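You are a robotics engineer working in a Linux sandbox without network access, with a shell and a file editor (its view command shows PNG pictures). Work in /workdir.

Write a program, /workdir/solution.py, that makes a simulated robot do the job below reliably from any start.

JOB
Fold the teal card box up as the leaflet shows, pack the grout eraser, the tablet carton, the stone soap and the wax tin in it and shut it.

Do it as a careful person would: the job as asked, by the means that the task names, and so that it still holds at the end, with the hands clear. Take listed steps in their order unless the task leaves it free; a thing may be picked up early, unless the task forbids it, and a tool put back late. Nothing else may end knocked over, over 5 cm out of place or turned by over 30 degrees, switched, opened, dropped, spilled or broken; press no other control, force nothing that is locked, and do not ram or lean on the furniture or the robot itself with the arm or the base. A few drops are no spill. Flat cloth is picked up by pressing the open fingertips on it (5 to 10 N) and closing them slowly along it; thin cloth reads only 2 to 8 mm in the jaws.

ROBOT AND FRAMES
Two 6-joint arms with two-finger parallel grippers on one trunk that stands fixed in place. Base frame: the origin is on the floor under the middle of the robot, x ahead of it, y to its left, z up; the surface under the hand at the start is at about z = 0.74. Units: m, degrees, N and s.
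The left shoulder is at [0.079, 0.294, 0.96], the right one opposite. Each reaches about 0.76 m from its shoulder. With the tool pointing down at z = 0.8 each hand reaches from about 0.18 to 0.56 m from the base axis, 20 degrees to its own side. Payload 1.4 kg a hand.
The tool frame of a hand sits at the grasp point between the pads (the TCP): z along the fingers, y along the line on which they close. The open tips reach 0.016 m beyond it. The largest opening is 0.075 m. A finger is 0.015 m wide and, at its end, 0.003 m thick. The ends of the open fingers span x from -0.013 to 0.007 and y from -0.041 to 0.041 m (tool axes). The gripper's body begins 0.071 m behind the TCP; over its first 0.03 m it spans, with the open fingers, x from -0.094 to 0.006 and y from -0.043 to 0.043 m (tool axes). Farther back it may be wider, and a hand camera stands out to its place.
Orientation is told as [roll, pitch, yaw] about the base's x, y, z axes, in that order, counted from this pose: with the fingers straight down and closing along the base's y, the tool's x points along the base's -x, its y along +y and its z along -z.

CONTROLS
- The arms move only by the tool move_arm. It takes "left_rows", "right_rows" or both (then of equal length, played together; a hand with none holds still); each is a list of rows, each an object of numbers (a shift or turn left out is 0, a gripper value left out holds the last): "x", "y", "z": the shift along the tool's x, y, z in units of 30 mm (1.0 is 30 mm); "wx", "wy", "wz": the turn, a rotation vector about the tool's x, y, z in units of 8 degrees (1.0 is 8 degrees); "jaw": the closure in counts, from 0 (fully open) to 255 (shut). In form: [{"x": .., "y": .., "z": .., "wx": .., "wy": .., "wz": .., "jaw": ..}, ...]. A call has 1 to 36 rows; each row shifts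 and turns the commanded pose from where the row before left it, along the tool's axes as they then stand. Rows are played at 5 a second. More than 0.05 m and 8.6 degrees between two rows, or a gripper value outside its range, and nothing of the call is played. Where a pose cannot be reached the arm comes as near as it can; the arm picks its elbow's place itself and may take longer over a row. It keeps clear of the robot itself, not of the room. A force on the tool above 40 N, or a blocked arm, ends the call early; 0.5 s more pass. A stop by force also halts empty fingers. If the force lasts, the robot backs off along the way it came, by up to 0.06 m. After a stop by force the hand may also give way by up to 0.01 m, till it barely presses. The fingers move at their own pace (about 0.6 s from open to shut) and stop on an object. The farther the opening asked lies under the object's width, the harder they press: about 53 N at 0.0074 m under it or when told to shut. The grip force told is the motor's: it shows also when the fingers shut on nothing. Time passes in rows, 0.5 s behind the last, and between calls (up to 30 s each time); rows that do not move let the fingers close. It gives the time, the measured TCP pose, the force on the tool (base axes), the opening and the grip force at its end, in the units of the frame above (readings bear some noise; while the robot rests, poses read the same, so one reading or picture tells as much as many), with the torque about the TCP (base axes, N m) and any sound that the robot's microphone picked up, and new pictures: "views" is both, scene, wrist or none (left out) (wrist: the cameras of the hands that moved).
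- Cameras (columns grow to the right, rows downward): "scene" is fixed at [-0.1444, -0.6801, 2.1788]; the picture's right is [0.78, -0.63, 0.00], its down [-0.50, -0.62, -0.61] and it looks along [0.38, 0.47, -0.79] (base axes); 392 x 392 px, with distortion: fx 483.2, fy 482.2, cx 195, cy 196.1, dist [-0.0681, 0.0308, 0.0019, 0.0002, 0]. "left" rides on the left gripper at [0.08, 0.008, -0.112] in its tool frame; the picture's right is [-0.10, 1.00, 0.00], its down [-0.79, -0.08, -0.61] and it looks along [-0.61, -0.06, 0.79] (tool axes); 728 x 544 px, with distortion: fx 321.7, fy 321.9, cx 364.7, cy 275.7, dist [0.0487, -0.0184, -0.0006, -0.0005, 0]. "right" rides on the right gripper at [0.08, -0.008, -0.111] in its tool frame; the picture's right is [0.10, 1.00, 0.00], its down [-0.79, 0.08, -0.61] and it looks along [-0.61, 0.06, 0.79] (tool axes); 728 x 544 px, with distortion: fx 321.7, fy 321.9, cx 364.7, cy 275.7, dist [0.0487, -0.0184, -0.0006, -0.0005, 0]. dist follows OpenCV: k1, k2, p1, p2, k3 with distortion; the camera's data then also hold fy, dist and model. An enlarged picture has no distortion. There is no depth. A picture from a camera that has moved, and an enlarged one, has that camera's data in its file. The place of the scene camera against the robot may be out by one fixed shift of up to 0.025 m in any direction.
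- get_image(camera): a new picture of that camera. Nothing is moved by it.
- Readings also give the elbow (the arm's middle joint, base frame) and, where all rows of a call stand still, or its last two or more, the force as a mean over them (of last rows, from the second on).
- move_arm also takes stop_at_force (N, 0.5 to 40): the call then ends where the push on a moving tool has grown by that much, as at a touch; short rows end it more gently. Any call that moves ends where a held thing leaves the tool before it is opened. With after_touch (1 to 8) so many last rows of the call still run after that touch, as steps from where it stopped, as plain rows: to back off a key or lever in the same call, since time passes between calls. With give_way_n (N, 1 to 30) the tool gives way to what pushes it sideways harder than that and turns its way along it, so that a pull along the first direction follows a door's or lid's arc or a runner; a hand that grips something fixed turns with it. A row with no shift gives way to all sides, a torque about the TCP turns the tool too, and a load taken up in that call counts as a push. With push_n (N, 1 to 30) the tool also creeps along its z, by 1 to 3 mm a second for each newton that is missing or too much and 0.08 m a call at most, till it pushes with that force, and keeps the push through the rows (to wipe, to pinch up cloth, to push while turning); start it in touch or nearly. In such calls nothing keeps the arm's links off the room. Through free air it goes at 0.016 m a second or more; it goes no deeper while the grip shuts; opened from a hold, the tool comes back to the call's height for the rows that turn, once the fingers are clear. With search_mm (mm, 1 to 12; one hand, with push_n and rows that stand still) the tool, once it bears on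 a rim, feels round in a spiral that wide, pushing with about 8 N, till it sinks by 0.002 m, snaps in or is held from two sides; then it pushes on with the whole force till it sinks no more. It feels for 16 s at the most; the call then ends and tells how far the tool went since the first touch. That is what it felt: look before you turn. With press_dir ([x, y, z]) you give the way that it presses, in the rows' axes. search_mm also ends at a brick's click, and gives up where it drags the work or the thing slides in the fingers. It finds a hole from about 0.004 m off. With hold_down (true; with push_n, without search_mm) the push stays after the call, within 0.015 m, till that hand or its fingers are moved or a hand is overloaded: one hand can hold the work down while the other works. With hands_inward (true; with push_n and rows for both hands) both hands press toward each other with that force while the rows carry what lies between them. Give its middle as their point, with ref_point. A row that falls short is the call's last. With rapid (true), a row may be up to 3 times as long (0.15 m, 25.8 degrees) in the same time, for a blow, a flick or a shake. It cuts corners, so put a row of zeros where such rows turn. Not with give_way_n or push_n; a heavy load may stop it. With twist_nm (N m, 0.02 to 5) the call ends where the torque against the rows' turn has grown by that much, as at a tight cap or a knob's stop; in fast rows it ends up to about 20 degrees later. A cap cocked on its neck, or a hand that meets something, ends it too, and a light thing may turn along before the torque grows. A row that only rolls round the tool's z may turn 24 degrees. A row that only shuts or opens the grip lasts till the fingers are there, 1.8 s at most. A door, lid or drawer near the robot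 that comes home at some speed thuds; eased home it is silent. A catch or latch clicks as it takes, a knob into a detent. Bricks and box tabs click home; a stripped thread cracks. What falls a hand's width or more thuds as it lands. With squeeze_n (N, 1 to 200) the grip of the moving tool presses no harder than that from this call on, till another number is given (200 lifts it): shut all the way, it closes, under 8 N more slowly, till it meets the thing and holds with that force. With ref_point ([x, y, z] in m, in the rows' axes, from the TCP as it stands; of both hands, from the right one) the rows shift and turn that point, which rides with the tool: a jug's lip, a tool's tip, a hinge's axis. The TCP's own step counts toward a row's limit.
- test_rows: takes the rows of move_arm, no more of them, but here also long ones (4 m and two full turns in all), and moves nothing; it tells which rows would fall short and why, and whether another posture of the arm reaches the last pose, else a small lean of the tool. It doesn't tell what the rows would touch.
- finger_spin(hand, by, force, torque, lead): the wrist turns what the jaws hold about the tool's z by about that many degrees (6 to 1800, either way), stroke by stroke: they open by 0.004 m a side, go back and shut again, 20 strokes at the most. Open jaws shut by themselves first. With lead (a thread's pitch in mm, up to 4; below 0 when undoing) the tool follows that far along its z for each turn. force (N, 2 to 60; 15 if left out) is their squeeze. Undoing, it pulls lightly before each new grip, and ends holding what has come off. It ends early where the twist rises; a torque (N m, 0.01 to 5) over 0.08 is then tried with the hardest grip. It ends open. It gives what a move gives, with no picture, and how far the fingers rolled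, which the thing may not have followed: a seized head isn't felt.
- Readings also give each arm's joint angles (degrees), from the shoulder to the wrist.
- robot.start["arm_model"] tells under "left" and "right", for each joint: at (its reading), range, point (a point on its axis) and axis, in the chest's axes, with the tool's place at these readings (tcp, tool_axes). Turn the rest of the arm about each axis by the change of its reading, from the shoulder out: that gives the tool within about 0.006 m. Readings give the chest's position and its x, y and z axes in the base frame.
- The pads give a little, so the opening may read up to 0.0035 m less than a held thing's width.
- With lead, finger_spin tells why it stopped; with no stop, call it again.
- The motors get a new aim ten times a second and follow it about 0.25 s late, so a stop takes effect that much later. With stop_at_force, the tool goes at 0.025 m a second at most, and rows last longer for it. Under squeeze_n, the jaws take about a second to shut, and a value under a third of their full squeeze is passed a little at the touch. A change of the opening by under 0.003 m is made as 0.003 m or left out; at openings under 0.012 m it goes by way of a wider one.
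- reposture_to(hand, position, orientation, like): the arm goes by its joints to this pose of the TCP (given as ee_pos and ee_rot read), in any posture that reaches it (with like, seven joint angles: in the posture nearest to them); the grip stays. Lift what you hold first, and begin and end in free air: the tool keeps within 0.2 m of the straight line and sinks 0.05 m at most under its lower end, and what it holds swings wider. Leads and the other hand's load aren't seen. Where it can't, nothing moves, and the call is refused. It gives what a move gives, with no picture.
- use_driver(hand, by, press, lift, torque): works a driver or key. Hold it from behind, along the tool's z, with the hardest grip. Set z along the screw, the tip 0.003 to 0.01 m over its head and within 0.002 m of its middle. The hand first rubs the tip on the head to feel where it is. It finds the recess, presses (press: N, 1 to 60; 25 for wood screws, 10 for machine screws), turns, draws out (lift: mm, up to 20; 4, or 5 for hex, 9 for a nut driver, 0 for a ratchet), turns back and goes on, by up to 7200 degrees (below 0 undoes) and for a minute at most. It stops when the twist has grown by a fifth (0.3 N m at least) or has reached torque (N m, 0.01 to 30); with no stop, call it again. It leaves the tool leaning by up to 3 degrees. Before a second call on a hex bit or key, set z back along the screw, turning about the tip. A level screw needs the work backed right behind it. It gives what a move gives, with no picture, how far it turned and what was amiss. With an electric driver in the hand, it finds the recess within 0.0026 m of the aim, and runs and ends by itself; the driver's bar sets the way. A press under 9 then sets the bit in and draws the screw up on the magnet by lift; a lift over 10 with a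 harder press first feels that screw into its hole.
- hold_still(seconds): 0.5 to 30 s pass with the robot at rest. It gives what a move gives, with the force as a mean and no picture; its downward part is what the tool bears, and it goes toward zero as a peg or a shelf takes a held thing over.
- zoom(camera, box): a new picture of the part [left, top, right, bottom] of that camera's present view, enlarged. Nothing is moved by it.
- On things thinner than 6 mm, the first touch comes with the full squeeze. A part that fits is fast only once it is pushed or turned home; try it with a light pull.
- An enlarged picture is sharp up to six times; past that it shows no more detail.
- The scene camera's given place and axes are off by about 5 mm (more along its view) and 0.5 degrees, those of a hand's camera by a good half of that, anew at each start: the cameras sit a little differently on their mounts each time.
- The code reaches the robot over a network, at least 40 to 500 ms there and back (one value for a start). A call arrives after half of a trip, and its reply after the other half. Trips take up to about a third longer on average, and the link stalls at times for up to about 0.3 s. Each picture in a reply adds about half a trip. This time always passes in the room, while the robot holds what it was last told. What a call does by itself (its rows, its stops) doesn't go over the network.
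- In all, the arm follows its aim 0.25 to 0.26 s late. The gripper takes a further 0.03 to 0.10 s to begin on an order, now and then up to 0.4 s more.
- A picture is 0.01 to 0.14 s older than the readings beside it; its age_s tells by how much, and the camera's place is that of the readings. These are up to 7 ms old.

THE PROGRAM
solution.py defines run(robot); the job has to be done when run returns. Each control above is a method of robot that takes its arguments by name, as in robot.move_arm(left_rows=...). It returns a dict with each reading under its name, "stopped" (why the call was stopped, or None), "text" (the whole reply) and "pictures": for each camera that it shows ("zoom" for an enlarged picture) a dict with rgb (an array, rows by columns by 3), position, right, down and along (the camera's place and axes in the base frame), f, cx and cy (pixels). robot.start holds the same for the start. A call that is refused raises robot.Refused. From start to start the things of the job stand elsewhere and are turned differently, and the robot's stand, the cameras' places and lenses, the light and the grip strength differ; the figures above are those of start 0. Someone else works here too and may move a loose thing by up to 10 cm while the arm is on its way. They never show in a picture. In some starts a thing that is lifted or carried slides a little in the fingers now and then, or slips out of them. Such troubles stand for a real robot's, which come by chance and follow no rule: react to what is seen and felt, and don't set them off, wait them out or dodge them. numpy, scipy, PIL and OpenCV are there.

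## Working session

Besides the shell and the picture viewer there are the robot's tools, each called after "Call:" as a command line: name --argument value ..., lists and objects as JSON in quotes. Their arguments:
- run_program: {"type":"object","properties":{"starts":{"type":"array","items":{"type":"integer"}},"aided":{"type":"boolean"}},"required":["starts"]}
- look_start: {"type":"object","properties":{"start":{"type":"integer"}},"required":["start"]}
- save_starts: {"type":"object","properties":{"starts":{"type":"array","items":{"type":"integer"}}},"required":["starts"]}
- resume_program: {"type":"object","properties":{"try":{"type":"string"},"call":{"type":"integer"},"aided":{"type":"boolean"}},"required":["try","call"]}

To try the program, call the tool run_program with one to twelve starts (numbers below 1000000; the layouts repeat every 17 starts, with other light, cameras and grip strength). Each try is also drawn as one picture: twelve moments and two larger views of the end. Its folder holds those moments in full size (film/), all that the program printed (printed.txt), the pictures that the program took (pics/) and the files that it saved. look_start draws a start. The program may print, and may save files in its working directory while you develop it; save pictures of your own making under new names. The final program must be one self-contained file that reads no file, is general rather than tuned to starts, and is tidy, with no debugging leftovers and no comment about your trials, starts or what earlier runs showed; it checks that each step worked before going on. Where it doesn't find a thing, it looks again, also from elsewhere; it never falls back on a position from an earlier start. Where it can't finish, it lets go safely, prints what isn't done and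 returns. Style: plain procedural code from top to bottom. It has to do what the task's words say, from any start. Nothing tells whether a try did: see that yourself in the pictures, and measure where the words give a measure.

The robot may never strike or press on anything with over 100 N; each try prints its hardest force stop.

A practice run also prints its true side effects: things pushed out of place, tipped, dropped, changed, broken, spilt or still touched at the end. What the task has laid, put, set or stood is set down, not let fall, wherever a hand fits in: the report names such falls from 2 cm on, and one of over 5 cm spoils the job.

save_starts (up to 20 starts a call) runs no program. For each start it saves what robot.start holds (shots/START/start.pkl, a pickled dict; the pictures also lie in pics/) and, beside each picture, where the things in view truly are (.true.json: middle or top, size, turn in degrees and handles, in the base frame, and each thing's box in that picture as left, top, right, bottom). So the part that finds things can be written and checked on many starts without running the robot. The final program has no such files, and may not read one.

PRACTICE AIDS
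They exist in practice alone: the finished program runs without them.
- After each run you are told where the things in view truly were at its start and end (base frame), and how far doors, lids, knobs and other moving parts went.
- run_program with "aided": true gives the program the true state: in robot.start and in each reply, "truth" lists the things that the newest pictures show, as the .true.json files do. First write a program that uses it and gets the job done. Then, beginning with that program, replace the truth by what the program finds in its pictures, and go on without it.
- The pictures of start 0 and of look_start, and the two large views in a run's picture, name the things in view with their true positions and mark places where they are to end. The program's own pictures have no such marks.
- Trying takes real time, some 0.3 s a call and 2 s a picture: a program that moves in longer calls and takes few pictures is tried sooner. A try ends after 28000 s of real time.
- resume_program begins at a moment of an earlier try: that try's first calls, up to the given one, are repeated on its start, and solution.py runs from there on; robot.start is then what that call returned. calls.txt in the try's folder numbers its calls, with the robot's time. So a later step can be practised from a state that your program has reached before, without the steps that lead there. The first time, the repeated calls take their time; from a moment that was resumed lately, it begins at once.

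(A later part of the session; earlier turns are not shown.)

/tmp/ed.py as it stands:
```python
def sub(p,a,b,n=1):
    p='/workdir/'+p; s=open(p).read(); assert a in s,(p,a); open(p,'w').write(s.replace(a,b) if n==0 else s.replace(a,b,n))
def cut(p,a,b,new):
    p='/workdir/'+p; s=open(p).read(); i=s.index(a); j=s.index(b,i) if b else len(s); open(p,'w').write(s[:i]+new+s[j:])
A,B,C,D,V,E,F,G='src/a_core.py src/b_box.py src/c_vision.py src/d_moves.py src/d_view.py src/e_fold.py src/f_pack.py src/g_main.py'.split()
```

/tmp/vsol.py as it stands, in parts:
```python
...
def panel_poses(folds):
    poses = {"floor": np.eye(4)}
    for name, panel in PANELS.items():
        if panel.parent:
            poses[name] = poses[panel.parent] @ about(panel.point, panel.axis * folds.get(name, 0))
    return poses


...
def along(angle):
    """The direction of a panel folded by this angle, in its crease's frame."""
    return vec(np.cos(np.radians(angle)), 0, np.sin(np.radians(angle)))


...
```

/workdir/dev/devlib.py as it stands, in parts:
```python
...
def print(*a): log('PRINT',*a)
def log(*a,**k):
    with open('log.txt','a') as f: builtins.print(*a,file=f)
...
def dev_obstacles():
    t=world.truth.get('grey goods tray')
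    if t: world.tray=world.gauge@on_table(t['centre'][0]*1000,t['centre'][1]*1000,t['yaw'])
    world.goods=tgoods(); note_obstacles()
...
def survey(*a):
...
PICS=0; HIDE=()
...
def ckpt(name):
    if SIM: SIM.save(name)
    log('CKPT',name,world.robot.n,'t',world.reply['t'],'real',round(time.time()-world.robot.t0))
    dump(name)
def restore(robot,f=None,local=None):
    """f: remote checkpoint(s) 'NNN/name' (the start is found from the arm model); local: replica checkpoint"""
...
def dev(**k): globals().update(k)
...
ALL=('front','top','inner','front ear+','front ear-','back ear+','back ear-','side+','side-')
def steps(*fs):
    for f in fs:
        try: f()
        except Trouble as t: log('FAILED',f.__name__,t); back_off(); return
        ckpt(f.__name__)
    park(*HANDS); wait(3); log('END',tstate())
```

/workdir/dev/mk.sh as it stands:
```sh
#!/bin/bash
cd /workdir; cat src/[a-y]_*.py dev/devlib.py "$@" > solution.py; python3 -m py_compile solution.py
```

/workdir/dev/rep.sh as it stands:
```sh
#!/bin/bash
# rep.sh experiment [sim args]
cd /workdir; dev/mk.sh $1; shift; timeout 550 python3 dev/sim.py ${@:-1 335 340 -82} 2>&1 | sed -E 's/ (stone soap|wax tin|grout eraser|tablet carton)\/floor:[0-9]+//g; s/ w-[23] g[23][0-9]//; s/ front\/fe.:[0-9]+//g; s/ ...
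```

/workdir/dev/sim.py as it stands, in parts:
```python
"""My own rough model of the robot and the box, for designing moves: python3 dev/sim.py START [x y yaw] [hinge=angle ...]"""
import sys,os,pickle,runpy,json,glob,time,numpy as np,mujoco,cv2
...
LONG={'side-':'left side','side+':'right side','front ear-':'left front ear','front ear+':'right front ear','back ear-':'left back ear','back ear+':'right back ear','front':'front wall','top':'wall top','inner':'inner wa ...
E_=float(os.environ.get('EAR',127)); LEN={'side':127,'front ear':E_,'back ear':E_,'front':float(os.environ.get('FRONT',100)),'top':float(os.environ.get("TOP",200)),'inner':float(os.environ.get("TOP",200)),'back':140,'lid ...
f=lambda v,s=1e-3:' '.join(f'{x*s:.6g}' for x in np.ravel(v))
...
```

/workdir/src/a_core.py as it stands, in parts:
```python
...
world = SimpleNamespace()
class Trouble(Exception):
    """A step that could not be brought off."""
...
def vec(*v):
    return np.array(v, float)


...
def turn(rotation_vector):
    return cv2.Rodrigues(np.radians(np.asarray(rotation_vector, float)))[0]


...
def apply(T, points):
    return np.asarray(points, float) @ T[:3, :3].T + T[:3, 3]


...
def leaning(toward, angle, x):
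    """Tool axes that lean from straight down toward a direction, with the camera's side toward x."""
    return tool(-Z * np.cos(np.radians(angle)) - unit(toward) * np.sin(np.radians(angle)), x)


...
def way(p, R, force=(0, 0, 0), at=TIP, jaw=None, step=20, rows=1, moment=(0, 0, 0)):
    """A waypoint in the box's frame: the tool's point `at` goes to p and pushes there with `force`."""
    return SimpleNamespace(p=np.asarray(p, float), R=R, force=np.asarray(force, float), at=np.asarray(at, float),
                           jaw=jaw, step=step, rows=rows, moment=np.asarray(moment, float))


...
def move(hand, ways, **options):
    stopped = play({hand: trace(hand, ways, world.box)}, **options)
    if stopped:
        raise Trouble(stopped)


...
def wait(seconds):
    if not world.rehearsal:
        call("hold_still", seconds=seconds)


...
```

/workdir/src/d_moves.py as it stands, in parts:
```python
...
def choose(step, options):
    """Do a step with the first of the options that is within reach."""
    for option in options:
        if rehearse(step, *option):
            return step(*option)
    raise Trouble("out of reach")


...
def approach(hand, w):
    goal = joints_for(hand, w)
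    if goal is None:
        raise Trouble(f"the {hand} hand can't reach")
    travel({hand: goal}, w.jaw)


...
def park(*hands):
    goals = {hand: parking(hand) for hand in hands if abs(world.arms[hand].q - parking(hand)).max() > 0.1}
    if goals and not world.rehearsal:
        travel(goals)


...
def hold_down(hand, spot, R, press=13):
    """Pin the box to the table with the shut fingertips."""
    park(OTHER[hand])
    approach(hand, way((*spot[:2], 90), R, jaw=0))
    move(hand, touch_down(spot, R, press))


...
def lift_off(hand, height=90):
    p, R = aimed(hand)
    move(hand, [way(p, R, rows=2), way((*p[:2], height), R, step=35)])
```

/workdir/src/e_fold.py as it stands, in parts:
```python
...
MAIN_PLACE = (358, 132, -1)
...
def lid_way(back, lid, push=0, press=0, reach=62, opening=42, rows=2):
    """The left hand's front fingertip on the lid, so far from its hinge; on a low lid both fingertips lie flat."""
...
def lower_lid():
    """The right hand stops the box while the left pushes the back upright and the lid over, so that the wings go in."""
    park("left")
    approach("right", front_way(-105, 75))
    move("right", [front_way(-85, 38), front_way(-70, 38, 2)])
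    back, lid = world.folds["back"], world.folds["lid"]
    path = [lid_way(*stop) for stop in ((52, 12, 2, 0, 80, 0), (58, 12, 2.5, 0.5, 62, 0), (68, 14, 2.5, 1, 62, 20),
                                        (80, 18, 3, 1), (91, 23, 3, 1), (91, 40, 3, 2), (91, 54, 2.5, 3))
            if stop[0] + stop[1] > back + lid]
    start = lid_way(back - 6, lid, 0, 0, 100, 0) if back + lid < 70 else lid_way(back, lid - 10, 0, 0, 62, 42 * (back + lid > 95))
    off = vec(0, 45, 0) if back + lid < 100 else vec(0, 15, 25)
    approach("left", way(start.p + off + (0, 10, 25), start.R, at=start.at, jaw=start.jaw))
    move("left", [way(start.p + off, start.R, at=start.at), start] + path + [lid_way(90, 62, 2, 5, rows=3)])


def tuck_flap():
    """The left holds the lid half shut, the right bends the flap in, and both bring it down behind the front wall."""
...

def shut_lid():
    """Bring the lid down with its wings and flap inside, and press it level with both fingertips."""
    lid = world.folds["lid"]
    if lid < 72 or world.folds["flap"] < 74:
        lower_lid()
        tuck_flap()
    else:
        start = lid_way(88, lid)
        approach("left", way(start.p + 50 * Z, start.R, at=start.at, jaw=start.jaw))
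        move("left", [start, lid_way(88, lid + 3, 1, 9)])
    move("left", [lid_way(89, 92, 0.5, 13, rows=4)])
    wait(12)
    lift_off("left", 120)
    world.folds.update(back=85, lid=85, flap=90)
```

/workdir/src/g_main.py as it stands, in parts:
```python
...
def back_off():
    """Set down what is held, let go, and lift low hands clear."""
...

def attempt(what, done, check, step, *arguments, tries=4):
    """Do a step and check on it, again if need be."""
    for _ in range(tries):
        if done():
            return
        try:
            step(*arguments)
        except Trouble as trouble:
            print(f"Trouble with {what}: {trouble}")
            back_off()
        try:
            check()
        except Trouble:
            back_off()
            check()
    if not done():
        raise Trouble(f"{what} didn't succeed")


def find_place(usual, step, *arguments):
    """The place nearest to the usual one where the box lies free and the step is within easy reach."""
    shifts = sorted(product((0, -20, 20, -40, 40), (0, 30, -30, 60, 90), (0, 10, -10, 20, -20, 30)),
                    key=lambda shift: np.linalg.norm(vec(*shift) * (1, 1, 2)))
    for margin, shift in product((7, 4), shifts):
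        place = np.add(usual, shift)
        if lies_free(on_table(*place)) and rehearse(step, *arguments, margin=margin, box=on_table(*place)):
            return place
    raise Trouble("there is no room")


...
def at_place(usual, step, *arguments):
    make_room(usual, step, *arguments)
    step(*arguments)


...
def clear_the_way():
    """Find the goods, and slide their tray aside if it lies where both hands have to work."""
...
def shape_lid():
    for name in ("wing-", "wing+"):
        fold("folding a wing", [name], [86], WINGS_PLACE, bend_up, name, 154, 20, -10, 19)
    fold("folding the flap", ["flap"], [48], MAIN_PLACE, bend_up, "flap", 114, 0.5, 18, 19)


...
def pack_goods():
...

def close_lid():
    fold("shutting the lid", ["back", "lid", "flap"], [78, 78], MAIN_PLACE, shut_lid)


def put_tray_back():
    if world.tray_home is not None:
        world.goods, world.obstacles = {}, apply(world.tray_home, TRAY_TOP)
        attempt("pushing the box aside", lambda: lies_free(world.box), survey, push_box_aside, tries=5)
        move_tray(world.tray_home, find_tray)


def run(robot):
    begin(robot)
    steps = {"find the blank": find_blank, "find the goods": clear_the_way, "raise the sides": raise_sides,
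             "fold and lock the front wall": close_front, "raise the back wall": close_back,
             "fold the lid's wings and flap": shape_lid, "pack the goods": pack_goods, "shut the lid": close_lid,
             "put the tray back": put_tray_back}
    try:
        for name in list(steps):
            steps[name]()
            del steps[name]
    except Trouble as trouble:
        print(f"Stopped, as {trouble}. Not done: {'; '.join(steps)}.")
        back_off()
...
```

```bash
cd /workdir; cat > /tmp/e.py <<'E'
exec(open('/tmp/ed.py').read())
cut(E,'def shut_lid():',None,'''def press_lid():
    """Press the lid level with both fingertips, and keep it so while its creases give."""
    move("left", [lid_way(89, 92, 0.5, 13, rows=4)])
    wait(12)
    lift_off("left", 120)
    world.folds.update(back=87, lid=90, flap=88)


def shut_lid():
    lower_lid()
    tuck_flap()
    press_lid()


def press_lid_again():
    start = lid_way(88, world.folds["lid"])
    approach("left", way(start.p + 50 * Z, start.R, at=start.at, jaw=start.jaw))
    move("left", [start])
    press_lid()


def open_lid(spin):
    """The right hand pins the front wall while the left sweeps the lid back down to the table."""
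    poses, R = panel_poses(world.folds), turn(spin * Z) @ leaning(Y, 0, -X)
    edge = apply(poses["flap"], (0, 271, 0))
    start = vec(0, edge[1] - 22, min(edge[2], apply(poses["lid"], (0, 234, 0))[2]) - 28)
    slope = np.degrees(np.arctan2(start[2], start[1] - 66.5))
    hold_down("right", vec(0, -54, 42), leaning(-Y, 52, -X))
    approach("left", way(start + 70 * Z, R, jaw=0))
    arc = [way(vec(0, 66.5, 4) + 128 * along(a)[[1, 0, 2]], R, step=14) for a in np.arange(0, slope - 8, 15)[::-1]]
    move("left", [way(start, R)] + arc + [way(arc[-1].p, R, -4 * Z, rows=2)])
    wait(3)
    move("left", [way(arc[-1].p + (0, -30, 50), R), way(arc[-1].p + (0, -70, 160), R)])
    world.folds.update(back=33, lid=8)
    park("left")
    lift_off("right")
''')
cut(E,'    back, lid = world.folds["back"], world.folds["lid"]\n    path','    move("left", [way(start.p + off, start.R','''    back, lid = world.folds["back"], world.folds["lid"]
    path = [lid_way(*stop) for stop in ((52, 12, 2, 0, 80, 0), (58, 12, 2.5, 0.5, 62, 0), (68, 14, 2.5, 1, 62, 20),
                                        (80, 18, 3, 1), (91, 23, 3, 1), (91, 40, 3, 2), (91, 54, 2.5, 3))
            if stop[0] + stop[1] > back + lid]
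    start, off = lid_way(back - 6, lid, 0, 0, 100, 0), 45 * Y
    approach("left", way(start.p + off + (0, 10, 25), start.R, at=start.at, jaw=start.jaw))
''')
cut(G,'def close_lid():','def put_tray_back','''def close_lid():
    """Shut the lid; if it springs open, lay it back and see to the wings, the flap and the goods before the next try."""
    def shut():
        return world.folds["back"] > 79 and world.folds["lid"] > 82

    def try_to_shut():
        if world.folds["back"] > 74 and world.folds["lid"] > 70 and not pressed:
            pressed.append(True)
            return at_place(MAIN_PLACE, press_lid_again)
        attempt("opening the lid", lambda: world.folds["back"] + world.folds["lid"] < 72, check,
                at_place, MAIN_PLACE, choose, open_lid, [(0,), (25,), (50,)])
        shape_lid()
        pack_goods()
        at_place(MAIN_PLACE, shut_lid)

    def check():
        survey("back", "lid", "flap")

    pressed = []
    attempt("shutting the lid", shut, check, try_to_shut, tries=5)


''')
sub('dev/sim.py',"'lid':140,'flap':140","'lid':100,'flap':65")
E
python3 /tmp/e.py; cat > dev/p2.py <<'E'
def run(robot):
    restore(robot); dev(PICS=1,QUIET=1,HIDE=ALL); dev_obstacles()
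    dev(QUIET=0,SPLIT=3); choose(open_lid,[(0,),(25,),(50,)]); survey()
E
F="side+=90 side-=90 fe+=90 fe-=90 front=90 top=90 inner=90 be+=88 be-=88 wing+=92 wing-=92"
W=170 dev/rep.sh dev/p2.py 1 358 132 -1 $F back=52 lid=52 flap=28 | sed -E 's/(wing.):[0-9]+ //g'; W=170 dev/rep.sh dev/p2.py 1 358 132 -1 $F back=50 lid=45 flap=75 | sed -E 's/(wing.):[0-9]+ //g'
```

```text
3 hold_down r [0 -54 42] e[-2 2 3] r[0 0 0] F[2 3 11] | box 0,0,0 back:52 lid:53 flap:28 | r.f-/top:16
5 open_lid l [0 100 128] e[0 -1 0] r[-1 0 0] F[2 -1 -2] | box 0,-0,0 back:39 lid:39 flap:24 | r.f-/top:16 l.f+/flap:2
6 open_lid l [0 177 68] e[1 -2 1] r[0 0 0] F[1 -1 4] | box 0,-0,0 back:12 lid:29 flap:28 | r.f-/top:17 l.f+/flap:1 l.f-/lid:2
7 open_lid l [0 194 4] e[2 3 -1] r[1 0 0] F[1 0 6] | box 0,-0,0 flap:28 | l.f-/lid:4 r.f-/top:15 l.f+/lid:6
9 open_lid l [0 124 164] e[1 1 1] r[0 0 0] F[0 0 -3] | box 0,-1,0 back:22 lid:23 flap:28 | l.f+/lid:5 l.f-/lid:5 r.f-/top:19
11 lift_off r [0 -54 90] e[0 3 5] r[0 0 0] F[-1 0 -1] | box 0,-3,0 back:23 lid:23 flap:28 | r.f-/top:11
  SURVEY [358. 129.] -1 box 0,-3,0 back:23 lid:23 flap:28 |  t 32.6 n 14
 sim 33 s real 3 s
3 hold_down r [0 -54 42] e[-1 2 3] r[0 0 0] F[2 3 11] | box 0,0,0 back:50 lid:45 flap:75 | r.f-/top:17
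5 open_lid l [0 100 128] e[0 -1 0] r[-1 0 0] F[2 -1 -2] | box 0,-0,0 back:38 lid:34 flap:75 | r.f-/top:16 l.f+/flap:2
6 open_lid l [0 177 68] e[1 -1 1] r[0 0 0] F[1 -1 4] | box 0,-0,0 back:21 lid:15 flap:74 | l.f+/flap:2 r.f-/top:18 l.f-/lid:3
7 open_lid l [0 194 4] e[1 1 -1] r[0 0 0] F[1 0 6] | box 0,-0,0 flap:75 | l.f-/lid:5 r.f-/top:17 l.f+/flap:1 l.f+/lid:6
9 open_lid l [0 124 164] e[1 1 1] r[0 0 0] F[0 0 -3] | box 1,-1,0 back:23 lid:23 flap:75 | l.f+/lid:4 l.f-/lid:4 r.f-/top:19 l.f+/flap:1
11 lift_off r [0 -54 90] e[0 3 5] r[0 0 0] F[-1 0 -1] | box 0,-3,0 back:23 lid:24 flap:75 | r.f-/top:11
  SURVEY [358. 129.] -1 box 0,-3,0 back:23 lid:24 flap:75 |  t 32.4 n 14
 sim 32 s real 3 s
```

```bash
cd /workdir; cat > /tmp/e.py <<'E'
exec(open('/tmp/ed.py').read())
cut(G,'def attempt(what','def find_place','''def try_once(what, check, step, *arguments):
    """Do a step, let go if it goes wrong, and look at what came of it."""
    try:
        step(*arguments)
    except Trouble as trouble:
        print(f"Trouble with {what}: {trouble}.")
        back_off()
    try:
        check()
    except Trouble:
        back_off()
        check()


def attempt(what, done, check, step, *arguments, tries=4):
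    """Try a step till it is seen to be done."""
    for _ in range(tries):
        if not done():
            try_once(what, check, step, *arguments)
    if not done():
        raise Trouble(f"{what} didn't succeed")


''')
cut(G,'def close_lid():','def put_tray_back','''def check_lid():
    survey("back", "lid", "flap")


def lid_beyond(back, lid):
    return world.folds["back"] > back and world.folds["lid"] > lid


def close_lid():
    """Shut the lid; if it springs open, lay it back and see to the wings, the flap and the goods before the next try."""
    for _ in range(4):
        try_once("shutting the lid", check_lid, at_place, MAIN_PLACE, shut_lid)
        if lid_beyond(72, 70) and not lid_beyond(82, 85):
            try_once("pressing the lid", check_lid, at_place, MAIN_PLACE, press_lid_again)
        if lid_beyond(79, 82):
            return
        attempt("opening the lid", lambda: world.folds["back"] + world.folds["lid"] < 72, check_lid,
                at_place, MAIN_PLACE, choose, open_lid, [(0,), (25,), (50,)])
        shape_lid()
        pack_goods()
    raise Trouble("the lid doesn't stay shut")


''')
sub(E,'world.folds.update(back=33, lid=8)','world.folds.update(back=25, lid=20)')
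E
python3 /tmp/e.py; cat > dev/p2.py <<'E'
def run(robot):
    restore(robot); dev(PICS=1,QUIET=1,HIDE=ALL); dev_obstacles()
    attempt("opening the lid", lambda: world.folds["back"] + world.folds["lid"] < 72, check_lid, at_place, MAIN_PLACE, choose, open_lid, [(0,), (25,), (50,)])
    steps(shape_lid,pack_goods,close_lid,put_tray_back)
E
F="side+=90 side-=90 fe+=90 fe-=90 front=90 top=90 inner=90 be+=88 be-=88 wing+=92 wing-=82"
W=150 dev/rep.sh dev/p2.py 1 358 132 -1 $F back=52 lid=52 flap=28 | grep -v OFFSET
```

```text
  SURVEY [358. 130.] -1 box 0,-2,0 back:23 wing-:82 lid:23 flap:28 wing+:92 |  t 31.2 n 12
  SURVEY [305. 301.] -90 box -1,-0,0 back:22 wing-:82 lid:23 flap:28 wing+:92 |  t 46.4 n 18
  SURVEY [317. 298.] -88 box 3,13,1 back:22 wing-:91 lid:22 flap:28 wing+:92 |  t 86.1 n 24
  SURVEY [357. 134.] -1 box -1,2,-0 back:22 wing-:91 lid:22 flap:28 wing+:92 |  t 100.5 n 30
  SURVEY [357. 128.] -3 box 1,-6,-1 back:23 wing-:91 lid:23 flap:59 wing+:92 |  t 117.3 n 36
CKPT shape_lid 36 t 117.3 real 16
  GOODS carton[0. 0.]0 | carton[-37.  25.   3.]0t0 t 138.2 n 49
  SURVEY [357. 128.] -3 box -0,0,0 back:22 wing-:91 lid:22 flap:59 wing+:92 |  t 144.9 n 52
  GOODS soap[0. 0.]0 | soap[38. 28.  3.]-180t0 t 165.8 n 65
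  SURVEY [357. 128.] -2 box -0,0,0 back:22 wing-:91 lid:22 flap:59 wing+:92 |  t 172.3 n 68
  GOODS eraser[0. 0.]0 | eraser[-35. -26.   3.]180t0 t 191.7 n 80
  SURVEY [357. 128.] -2 box -0,-0,0 back:22 wing-:91 lid:22 flap:59 wing+:92 |  t 198.2 n 83
  GOODS tin[0. 0.]0 | tin[ 37. -21.   3.]90t0 t 217.4 n 95
  SURVEY [357. 127.] -3 box -0,-2,-0 back:22 wing-:91 lid:22 flap:59 wing+:92 |  t 223.7 n 98
  GOODS carton[0. 0.]0 soap[0. 0.]0 eraser[0. 0.]0 tin[0. 0.]0 | eraser[-35. -26.   3.]-180t0 carton[-37.  25.   3.]0t0 soap[39. 33.  3.]176t0 tin[ 37
CKPT pack_goods 98 t 223.7 real 27
  SURVEY [357. 127.] -3 box 0,1,0 back:88 wing-:91 lid:96 flap:80 wing+:92 |  t 268.5 n 115
CKPT close_lid 115 t 268.5 real 33
CKPT put_tray_back 115 t 268.5 real 33
END box 0,-0,-0 back:88 wing-:91 lid:96 flap:81 wing+:92
 sim 273 s real 34 s
```

```bash
cd /workdir; cat > dev/p3.py <<'E'
def run(robot):
    log('begin',time.time()%10000); restore(robot); dev(PICS=1,QUIET=False,HIDE=ALL)
    log('cpu',time.process_time()); clear_the_way(); ckpt('x'); log('cpu',time.process_time())
E
dev/mk.sh dev/p3.py; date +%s | cut -c7-
```

```text
6364
```

Call:
run_program --starts '[18,20,23,24,25,28,29,30,33,19,27,32]' --aided true

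```text
start 18: the program ran to its end; ended at 51 s after 37 calls; force stops 0; side effects: none; picture: runs/046_start18/film.png
truly, at the start (base frame, m): teal card box middle [0.42, 0.203, 0.741], turned -64.0 degrees; grout eraser middle [0.568, -0.175, 0.753], turned 175.0 degrees; teal card box inside top [0.421, 0.204, 0.743], turned -64.0 degrees; tablet carton middle [0.475, -0.095, 0.753], turned 175.0 degrees; stone soap middle [0.469, -0.167, 0.753], turned 175.0 degrees; wax tin middle [0.574, -0.104, 0.753], turned 85.0 degrees; teal card box inner wall middle [0.293, 0.143, 0.741], turned to 0.0 degrees (shut 90.0, open 0.0); teal card box wall top middle [0.316, 0.154, 0.741], turned to -0.0 degrees (shut 90.0, open 0.0); teal card box front wall middle [0.339, 0.165, 0.741], turned to -0.0 degrees (shut 90.0, open 0.0); teal card box right front ear middle [0.384, 0.065, 0.741], turned to -0.0 degrees (shut 90.0, open 0.0); teal card box left front ear middle [0.29, 0.262, 0.741], turned to -0.0 degrees (shut 90.0, open 0.0); teal card box right side middle [0.467, 0.105, 0.741], turned to 0.0 degrees (shut 90.0, open 0.0); teal card box left side middle [0.373, 0.302, 0.741], turned to 0.0 degrees (shut 90.0, open 0.0); teal card box back wall middle [0.5, 0.242, 0.741], turned to -0.0 degrees (shut 90.0, open 0.0); teal card box right back ear middle [0.547, 0.143, 0.741], turned to 0.0 degrees (shut 90.0, open 0.0); teal card box left back ear middle [0.453, 0.34, 0.741], turned to 0.0 degrees (shut 90.0, open 0.0)
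truly, at the end (base frame, m): teal card box middle [0.42, 0.203, 0.741], turned -64.0 degrees; grout eraser middle [0.568, -0.175, 0.753], turned 175.0 degrees; teal card box inside top [0.421, 0.204, 0.743], turned -64.0 degrees; tablet carton middle [0.475, -0.095, 0.753], turned 175.0 degrees; stone soap middle [0.469, -0.167, 0.753], turned 175.0 degrees; wax tin middle [0.574, -0.104, 0.753], turned 85.0 degrees; grey goods tray middle [0.522, -0.135, 0.746], turned 85.0 degrees; teal card box left side middle [0.373, 0.302, 0.741], turned to 0.0 degrees (shut 90.0, open 0.0); teal card box left front ear middle [0.29, 0.262, 0.741], turned to -0.0 degrees (shut 90.0, open 0.0); teal card box left lid wing middle [0.536, 0.368, 0.741], turned to 0.0 degrees (shut 90.0, open 0.0); teal card box front wall middle [0.339, 0.165, 0.741], turned to -0.0 degrees (shut 90.0, open 0.0); teal card box back wall middle [0.5, 0.242, 0.741], turned to -0.0 degrees (shut 90.0, open 0.0); teal card box wall top middle [0.316, 0.154, 0.741], turned to -0.0 degrees (shut 90.0, open 0.0); teal card box inner wall middle [0.293, 0.143, 0.741], turned to 0.0 degrees (shut 90.0, open 0.0); teal card box lid middle [0.576, 0.278, 0.741], turned to -0.0 degrees (shut 90.0, open 0.0); teal card box right front ear middle [0.384, 0.065, 0.741], turned to -0.0 degrees (shut 90.0, open 0.0)
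truly, parts that move: teal card box inner wall turns from 90 (shut) to 0 (open) degrees: 0 at the start, 0 to 0 on the way, 0 at the end; teal card box wall top turns from 90 (shut) to 0 (open) degrees: -0 at the start, -0 to -0 on the way, -0 at the end; teal card box front wall turns from 90 (shut) to 0 (open) degrees: -0 at the start, -0 to -0 on the way, -0 at the end; teal card box right front ear turns from 90 (shut) to 0 (open) degrees: -0 at the start, -0 to -0 on the way, -0 at the end; teal card box left front ear turns from 90 (shut) to 0 (open) degrees: -0 at the start, -0 to -0 on the way, -0 at the end; teal card box right side turns from 90 (shut) to 0 (open) degrees: 0 at the start, 0 to 0 on the way, 0 at the end; teal card box left side turns from 90 (shut) to 0 (open) degrees: 0 at the start, 0 to 0 on the way, 0 at the end; teal card box back wall turns from 90 (shut) to 0 (open) degrees: -0 at the start, -0 to -0 on the way, -0 at the end

start 20: the program ran to its end; ended at 67 s after 44 calls; force stops 0; side effects: box tray was pushed out of place; picture: runs/046_start20/film.png
truly, at the start (base frame, m): teal card box middle [0.356, 0.309, 0.741], turned -6.0 degrees; grout eraser middle [0.328, 0.017, 0.753], turned 31.0 degrees; teal card box inside top [0.356, 0.31, 0.743], turned -6.0 degrees; tablet carton middle [0.45, 0.007, 0.753], turned 31.0 degrees; stone soap middle [0.413, 0.069, 0.753], turned 31.0 degrees; wax tin middle [0.365, -0.044, 0.753], turned -59.0 degrees; teal card box front wall middle [0.348, 0.22, 0.741], turned to -0.0 degrees (shut 90.0, open 0.0); teal card box wall top middle [0.345, 0.194, 0.741], turned to -0.0 degrees (shut 90.0, open 0.0); teal card box inner wall middle [0.343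, 0.169, 0.741], turned to 0.0 degrees (shut 90.0, open 0.0); teal card box left side middle [0.248, 0.319, 0.741], turned to 0.0 degrees (shut 90.0, open 0.0); teal card box left front ear middle [0.239, 0.228, 0.741], turned to -0.0 degrees (shut 90.0, open 0.0); teal card box right side middle [0.465, 0.298, 0.741], turned to 0.0 degrees (shut 90.0, open 0.0); teal card box right front ear middle [0.456, 0.207, 0.741], turned to -0.0 degrees (shut 90.0, open 0.0); teal card box back wall middle [0.365, 0.397, 0.741], turned to -0.0 degrees (shut 90.0, open 0.0); teal card box left back ear middle [0.257, 0.407, 0.741], turned to 0.0 degrees (shut 90.0, open 0.0); teal card box right back ear middle [0.473, 0.386, 0.741], turned to 0.0 degrees (shut 90.0, open 0.0)
truly, at the end (base frame, m): teal card box middle [0.356, 0.309, 0.741], turned -6.0 degrees; grout eraser middle [0.33, -0.11, 0.753], turned 32.0 degrees; teal card box inside top [0.356, 0.31, 0.743], turned -6.0 degrees; tablet carton middle [0.452, -0.117, 0.753], turned 34.0 degrees; stone soap middle [0.414, -0.056, 0.753], turned 32.0 degrees; wax tin middle [0.367, -0.17, 0.753], turned -58.0 degrees; teal card box back wall middle [0.365, 0.397, 0.741], turned to -0.0 degrees (shut 90.0, open 0.0); teal card box left back ear middle [0.257, 0.407, 0.741], turned to 0.0 degrees (shut 90.0, open 0.0); teal card box left lid wing middle [0.275, 0.493, 0.741], turned to 0.0 degrees (shut 90.0, open 0.0); teal card box lid middle [0.373, 0.481, 0.741], turned to -0.0 degrees (shut 90.0, open 0.0); teal card box left side middle [0.248, 0.319, 0.741], turned to 0.0 degrees (shut 90.0, open 0.0); grey goods tray middle [0.392, -0.114, 0.746], turned -58.0 degrees; teal card box lid flap middle [0.381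, 0.56, 0.741], turned to 0.0 degrees (shut 90.0, open 0.0); teal card box right lid wing middle [0.472, 0.474, 0.741], turned to 0.0 degrees (shut 90.0, open 0.0); teal card box right back ear middle [0.473, 0.386, 0.741], turned to 0.0 degrees (shut 90.0, open 0.0); teal card box right side middle [0.465, 0.298, 0.741], turned to 0.0 degrees (shut 90.0, open 0.0)
truly, parts that move: teal card box front wall turns from 90 (shut) to 0 (open) degrees: -0 at the start, -0 to -0 on the way, -0 at the end; teal card box wall top turns from 90 (shut) to 0 (open) degrees: -0 at the start, -0 to -0 on the way, -0 at the end; teal card box inner wall turns from 90 (shut) to 0 (open) degrees: 0 at the start, 0 to 0 on the way, 0 at the end; teal card box left side turns from 90 (shut) to 0 (open) degrees: 0 at the start, 0 to 0 on the way, 0 at the end; teal card box left front ear turns from 90 (shut) to 0 (open) degrees: -0 at the start, -0 to -0 on the way, -0 at the end; teal card box right side turns from 90 (shut) to 0 (open) degrees: 0 at the start, 0 to 0 on the way, 0 at the end; teal card box right front ear turns from 90 (shut) to 0 (open) degrees: -0 at the start, -0 to -0 on the way, -0 at the end; teal card box back wall turns from 90 (shut) to 0 (open) degrees: -0 at the start, -0 to -0 on the way, -0 at the end

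start 23: the program ran to its end; ended at 66 s after 39 calls; force stops 0; side effects: none; picture: runs/046_start23/film.png
truly, at the start (base frame, m): teal card box middle [0.367, -0.004, 0.741], turned -111.0 degrees; grout eraser middle [0.466, -0.254, 0.753], turned -9.0 degrees; teal card box inside top [0.369, -0.005, 0.743], turned -111.0 degrees; tablet carton middle [0.553, -0.34, 0.753], turned -9.0 degrees; stone soap middle [0.565, -0.269, 0.753], turned -9.0 degrees; wax tin middle [0.455, -0.325, 0.753], turned -99.0 degrees; teal card box front wall middle [0.284, 0.028, 0.741], turned to -0.0 degrees (shut 90.0, open 0.0); teal card box wall top middle [0.26, 0.038, 0.741], turned to -0.0 degrees (shut 90.0, open 0.0); teal card box inner wall middle [0.237, 0.047, 0.741], turned to 0.0 degrees (shut 90.0, open 0.0); teal card box right front ear middle [0.242, -0.072, 0.741], turned to -0.0 degrees (shut 90.0, open 0.0); teal card box right side middle [0.328, -0.106, 0.741], turned to 0.0 degrees (shut 90.0, open 0.0); teal card box left front ear middle [0.322, 0.131, 0.741], turned to -0.0 degrees (shut 90.0, open 0.0); teal card box left side middle [0.407, 0.097, 0.741], turned to 0.0 degrees (shut 90.0, open 0.0); teal card box back wall middle [0.451, -0.037, 0.741], turned to -0.0 degrees (shut 90.0, open 0.0); teal card box right back ear middle [0.41, -0.138, 0.741], turned to 0.0 degrees (shut 90.0, open 0.0); teal card box left back ear middle [0.49, 0.065, 0.741], turned to 0.0 degrees (shut 90.0, open 0.0)
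truly, at the end (base frame, m): teal card box middle [0.367, -0.004, 0.741], turned -111.0 degrees; grout eraser middle [0.466, -0.254, 0.753], turned -9.0 degrees; teal card box inside top [0.369, -0.005, 0.743], turned -111.0 degrees; tablet carton middle [0.553, -0.34, 0.753], turned -9.0 degrees; stone soap middle [0.565, -0.269, 0.753], turned -9.0 degrees; wax tin middle [0.455, -0.325, 0.753], turned -99.0 degrees; grey goods tray middle [0.51, -0.297, 0.746], turned -99.0 degrees; teal card box right lid wing middle [0.495, -0.16, 0.741], turned to 0.0 degrees (shut 90.0, open 0.0); teal card box right back ear middle [0.41, -0.138, 0.741], turned to 0.0 degrees (shut 90.0, open 0.0); teal card box right side middle [0.328, -0.106, 0.741], turned to 0.0 degrees (shut 90.0, open 0.0); teal card box lid middle [0.529, -0.067, 0.741], turned to -0.0 degrees (shut 90.0, open 0.0); teal card box back wall middle [0.451, -0.037, 0.741], turned to -0.0 degrees (shut 90.0, open 0.0); teal card box lid flap middle [0.603, -0.097, 0.741], turned to 0.0 degrees (shut 90.0, open 0.0); teal card box right front ear middle [0.242, -0.072, 0.741], turned to -0.0 degrees (shut 90.0, open 0.0); teal card box left front ear middle [0.322, 0.131, 0.741], turned to -0.0 degrees (shut 90.0, open 0.0); teal card box left lid wing middle [0.567, 0.023, 0.741], turned to 0.0 degrees (shut 90.0, open 0.0)
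truly, parts that move: teal card box front wall turns from 90 (shut) to 0 (open) degrees: -0 at the start, -0 to -0 on the way, -0 at the end; teal card box wall top turns from 90 (shut) to 0 (open) degrees: -0 at the start, -0 to -0 on the way, -0 at the end; teal card box inner wall turns from 90 (shut) to 0 (open) degrees: 0 at the start, 0 to 0 on the way, 0 at the end; teal card box right front ear turns from 90 (shut) to 0 (open) degrees: -0 at the start, -0 to -0 on the way, -0 at the end; teal card box right side turns from 90 (shut) to 0 (open) degrees: 0 at the start, 0 to 0 on the way, 0 at the end; teal card box left front ear turns from 90 (shut) to 0 (open) degrees: -0 at the start, -0 to -0 on the way, -0 at the end; teal card box left side turns from 90 (shut) to 0 (open) degrees: 0 at the start, 0 to 0 on the way, 0 at the end; teal card box back wall turns from 90 (shut) to 0 (open) degrees: -0 at the start, -0 to -0 on the way, -0 at the end

start 24: the program ran to its end; ended at 56 s after 37 calls; force stops 0; side effects: none; picture: runs/046_start24/film.png
truly, at the start (base frame, m): teal card box middle [0.403, 0.191, 0.741], turned -11.0 degrees; grout eraser middle [0.405, -0.084, 0.753], turned 36.0 degrees; teal card box inside top [0.403, 0.192, 0.743], turned -11.0 degrees; tablet carton middle [0.528, -0.085, 0.753], turned 36.0 degrees; stone soap middle [0.486, -0.026, 0.753], turned 36.0 degrees; wax tin middle [0.446, -0.143, 0.753], turned -54.0 degrees; teal card box left front ear middle [0.279, 0.121, 0.741], turned to -0.0 degrees (shut 90.0, open 0.0); teal card box front wall middle [0.386, 0.103, 0.741], turned to -0.0 degrees (shut 90.0, open 0.0); teal card box wall top middle [0.381, 0.078, 0.741],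 turned to -0.0 degrees (shut 90.0, open 0.0); teal card box inner wall middle [0.377, 0.053, 0.741], turned to 0.0 degrees (shut 90.0, open 0.0); teal card box left side middle [0.296, 0.211, 0.741], turned to 0.0 degrees (shut 90.0, open 0.0); teal card box right front ear middle [0.493, 0.08, 0.741], turned to -0.0 degrees (shut 90.0, open 0.0); teal card box left back ear middle [0.313, 0.298, 0.741], turned to 0.0 degrees (shut 90.0, open 0.0); teal card box back wall middle [0.42, 0.278, 0.741], turned to -0.0 degrees (shut 90.0, open 0.0); teal card box right side middle [0.51, 0.17, 0.741], turned to 0.0 degrees (shut 90.0, open 0.0); grey goods tray middle [0.466, -0.084, 0.746], turned -54.0 degrees
truly, at the end (base frame, m): teal card box middle [0.403, 0.191, 0.741], turned -11.0 degrees; grout eraser middle [0.405, -0.084, 0.753], turned 36.0 degrees; teal card box inside top [0.403, 0.192, 0.743], turned -11.0 degrees; tablet carton middle [0.528, -0.085, 0.753], turned 36.0 degrees; stone soap middle [0.486, -0.026, 0.753], turned 36.0 degrees; wax tin middle [0.446, -0.143, 0.753], turned -54.0 degrees; teal card box left lid wing middle [0.339, 0.382, 0.741], turned to 0.0 degrees (shut 90.0, open 0.0); teal card box left back ear middle [0.313, 0.298, 0.741], turned to 0.0 degrees (shut 90.0, open 0.0); grey goods tray middle [0.466, -0.084, 0.746], turned -54.0 degrees; teal card box lid middle [0.436, 0.361, 0.741], turned to -0.0 degrees (shut 90.0, open 0.0); teal card box lid flap middle [0.451, 0.439, 0.741], turned to 0.0 degrees (shut 90.0, open 0.0); teal card box back wall middle [0.42, 0.278, 0.741], turned to -0.0 degrees (shut 90.0, open 0.0); teal card box left side middle [0.296, 0.211, 0.741], turned to 0.0 degrees (shut 90.0, open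 0.0); teal card box inner wall middle [0.377, 0.053, 0.741], turned to 0.0 degrees (shut 90.0, open 0.0); teal card box wall top middle [0.381, 0.078, 0.741], turned to -0.0 degrees (shut 90.0, open 0.0); teal card box right lid wing middle [0.533, 0.345, 0.741], turned to 0.0 degrees (shut 90.0, open 0.0)
truly, parts that move: teal card box left front ear turns from 90 (shut) to 0 (open) degrees: -0 at the start, -0 to -0 on the way, -0 at the end; teal card box front wall turns from 90 (shut) to 0 (open) degrees: -0 at the start, -0 to -0 on the way, -0 at the end; teal card box wall top turns from 90 (shut) to 0 (open) degrees: -0 at the start, -0 to -0 on the way, -0 at the end; teal card box inner wall turns from 90 (shut) to 0 (open) degrees: 0 at the start, 0 to 0 on the way, 0 at the end; teal card box left side turns from 90 (shut) to 0 (open) degrees: 0 at the start, 0 to 0 on the way, 0 at the end; teal card box right front ear turns from 90 (shut) to 0 (open) degrees: -0 at the start, -0 to -0 on the way, -0 at the end; teal card box left back ear turns from 90 (shut) to 0 (open) degrees: 0 at the start, 0 to 0 on the way, 0 at the end; teal card box back wall turns from 90 (shut) to 0 (open) degrees: -0 at the start, -0 to -0 on the way, -0 at the end

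start 25: the program ran to its end; ended at 48 s after 37 calls; force stops 0; side effects: none; picture: runs/046_start25/film.png
truly, at the start (base frame, m): teal card box middle [0.413, 0.131, 0.741], turned 2.0 degrees; grout eraser middle [0.466, -0.206, 0.753], turned -40.0 degrees; teal card box inside top [0.413, 0.133, 0.743], turned 2.0 degrees; tablet carton middle [0.497, -0.325, 0.753], turned -40.0 degrees; stone soap middle [0.543, -0.27, 0.753], turned -40.0 degrees; wax tin middle [0.42, -0.261, 0.753], turned -130.0 degrees; teal card box left front ear middle [0.307, 0.036, 0.741], turned to -0.0 degrees (shut 90.0, open 0.0); teal card box left side middle [0.304, 0.128, 0.741], turned to 0.0 degrees (shut 90.0, open 0.0); grey goods tray middle [0.481, -0.266, 0.746], turned -130.0 degrees; teal card box front wall middle [0.416, 0.042, 0.741], turned to -0.0 degrees (shut 90.0, open 0.0); teal card box wall top middle [0.416, 0.016, 0.741], turned to -0.0 degrees (shut 90.0, open 0.0); teal card box left back ear middle [0.301, 0.216, 0.741], turned to 0.0 degrees (shut 90.0, open 0.0); teal card box inner wall middle [0.417, -0.01, 0.741], turned to 0.0 degrees (shut 90.0, open 0.0); teal card box back wall middle [0.41, 0.22, 0.741], turned to -0.0 degrees (shut 90.0, open 0.0); teal card box left lid wing middle [0.309, 0.304, 0.741], turned to 0.0 degrees (shut 90.0, open 0.0); teal card box right front ear middle [0.525, 0.042, 0.741], turned to -0.0 degrees (shut 90.0, open 0.0)
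truly, at the end (base frame, m): teal card box middle [0.413, 0.131, 0.741], turned 2.0 degrees; grout eraser middle [0.466, -0.206, 0.753], turned -40.0 degrees; teal card box inside top [0.413, 0.133, 0.743], turned 2.0 degrees; tablet carton middle [0.497, -0.325, 0.753], turned -40.0 degrees; stone soap middle [0.543, -0.27, 0.753], turned -40.0 degrees; wax tin middle [0.42, -0.261, 0.753], turned -130.0 degrees; teal card box lid flap middle [0.405, 0.384, 0.741], turned to 0.0 degrees (shut 90.0, open 0.0); teal card box left lid wing middle [0.309, 0.304, 0.741], turned to 0.0 degrees (shut 90.0, open 0.0); grey goods tray middle [0.481, -0.266, 0.746], turned -130.0 degrees; teal card box lid middle [0.407, 0.304, 0.741], turned to -0.0 degrees (shut 90.0, open 0.0); teal card box left back ear middle [0.301, 0.216, 0.741], turned to 0.0 degrees (shut 90.0, open 0.0); teal card box right lid wing middle [0.506, 0.31, 0.741], turned to 0.0 degrees (shut 90.0, open 0.0); teal card box back wall middle [0.41, 0.22, 0.741], turned to -0.0 degrees (shut 90.0, open 0.0); teal card box right back ear middle [0.519, 0.223, 0.741], turned to 0.0 degrees (shut 90.0, open 0.0); teal card box left side middle [0.304, 0.128, 0.741], turned to 0.0 degrees (shut 90.0, open 0.0); teal card box inner wall middle [0.417, -0.01, 0.741], turned to 0.0 degrees (shut 90.0, open 0.0)
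truly, parts that move: teal card box left front ear turns from 90 (shut) to 0 (open) degrees: -0 at the start, -0 to -0 on the way, -0 at the end; teal card box left side turns from 90 (shut) to 0 (open) degrees: 0 at the start, 0 to 0 on the way, 0 at the end; teal card box front wall turns from 90 (shut) to 0 (open) degrees: -0 at the start, -0 to -0 on the way, -0 at the end; teal card box wall top turns from 90 (shut) to 0 (open) degrees: -0 at the start, -0 to -0 on the way, -0 at the end; teal card box left back ear turns from 90 (shut) to 0 (open) degrees: 0 at the start, 0 to 0 on the way, 0 at the end; teal card box inner wall turns from 90 (shut) to 0 (open) degrees: 0 at the start, 0 to 0 on the way, 0 at the end; teal card box back wall turns from 90 (shut) to 0 (open) degrees: -0 at the start, -0 to -0 on the way, -0 at the end; teal card box left lid wing turns from 90 (shut) to 0 (open) degrees: 0 at the start, 0 to 0 on the way, 0 at the end

start 28: the program ran to its end; ended at 48 s after 37 calls; force stops 0; side effects: none; picture: runs/046_start28/film.png
truly, at the start (base frame, m): teal card box middle [0.435, 0.204, 0.741], turned -50.0 degrees; grout eraser middle [0.373, -0.138, 0.753], turned 49.0 degrees; teal card box inside top [0.437, 0.205, 0.743], turned -50.0 degrees; tablet carton middle [0.493, -0.109, 0.753], turned 49.0 degrees; stone soap middle [0.439, -0.062, 0.753], turned 49.0 degrees; wax tin middle [0.428, -0.185, 0.753], turned -41.0 degrees; grey goods tray middle [0.433, -0.123, 0.746], turned -41.0 degrees; teal card box inner wall middle [0.328, 0.113, 0.741], turned to 0.0 degrees (shut 90.0, open 0.0); teal card box wall top middle [0.348, 0.129, 0.741], turned to -0.0 degrees (shut 90.0, open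 0.0); teal card box front wall middle [0.368, 0.146, 0.741], turned to -0.0 degrees (shut 90.0, open 0.0); teal card box left front ear middle [0.295, 0.227, 0.741], turned to -0.0 degrees (shut 90.0, open 0.0); teal card box right front ear middle [0.436, 0.061, 0.741], turned to -0.0 degrees (shut 90.0, open 0.0); teal card box left side middle [0.365, 0.287, 0.741], turned to 0.0 degrees (shut 90.0, open 0.0); teal card box right side middle [0.506, 0.121, 0.741], turned to 0.0 degrees (shut 90.0, open 0.0); teal card box back wall middle [0.503, 0.262, 0.741], turned to -0.0 degrees (shut 90.0, open 0.0); teal card box left back ear middle [0.432, 0.344, 0.741], turned to 0.0 degrees (shut 90.0, open 0.0)
truly, at the end (base frame, m): teal card box middle [0.435, 0.204, 0.741], turned -50.0 degrees; grout eraser middle [0.373, -0.138, 0.753], turned 49.0 degrees; teal card box inside top [0.437, 0.205, 0.743], turned -50.0 degrees; tablet carton middle [0.493, -0.109, 0.753], turned 49.0 degrees; stone soap middle [0.439, -0.062, 0.753], turned 49.0 degrees; wax tin middle [0.428, -0.185, 0.753], turned -41.0 degrees; grey goods tray middle [0.433, -0.123, 0.746], turned -41.0 degrees; teal card box left side middle [0.365, 0.287, 0.741], turned to 0.0 degrees (shut 90.0, open 0.0); teal card box left back ear middle [0.432, 0.344, 0.741], turned to 0.0 degrees (shut 90.0, open 0.0); teal card box left front ear middle [0.295, 0.227, 0.741], turned to -0.0 degrees (shut 90.0, open 0.0); teal card box left lid wing middle [0.505, 0.393, 0.741], turned to 0.0 degrees (shut 90.0, open 0.0); teal card box back wall middle [0.503, 0.262, 0.741], turned to -0.0 degrees (shut 90.0, open 0.0); teal card box right front ear middle [0.436, 0.061, 0.741], turned to -0.0 degrees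 (shut 90.0, open 0.0); teal card box front wall middle [0.368, 0.146, 0.741], turned to -0.0 degrees (shut 90.0, open 0.0); teal card box lid middle [0.567, 0.316, 0.741], turned to -0.0 degrees (shut 90.0, open 0.0); teal card box wall top middle [0.348, 0.129, 0.741], turned to -0.0 degrees (shut 90.0, open 0.0)
truly, parts that move: teal card box inner wall turns from 90 (shut) to 0 (open) degrees: 0 at the start, 0 to 0 on the way, 0 at the end; teal card box wall top turns from 90 (shut) to 0 (open) degrees: -0 at the start, -0 to -0 on the way, -0 at the end; teal card box front wall turns from 90 (shut) to 0 (open) degrees: -0 at the start, -0 to -0 on the way, -0 at the end; teal card box left front ear turns from 90 (shut) to 0 (open) degrees: -0 at the start, -0 to -0 on the way, -0 at the end; teal card box right front ear turns from 90 (shut) to 0 (open) degrees: -0 at the start, -0 to -0 on the way, -0 at the end; teal card box left side turns from 90 (shut) to 0 (open) degrees: 0 at the start, 0 to 0 on the way, 0 at the end; teal card box right side turns from 90 (shut) to 0 (open) degrees: 0 at the start, 0 to 0 on the way, 0 at the end; teal card box back wall turns from 90 (shut) to 0 (open) degrees: -0 at the start, -0 to -0 on the way, -0 at the end

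start 29: the program ran to its end; ended at 52 s after 39 calls; force stops 0; side effects: none; picture: runs/046_start29/film.png
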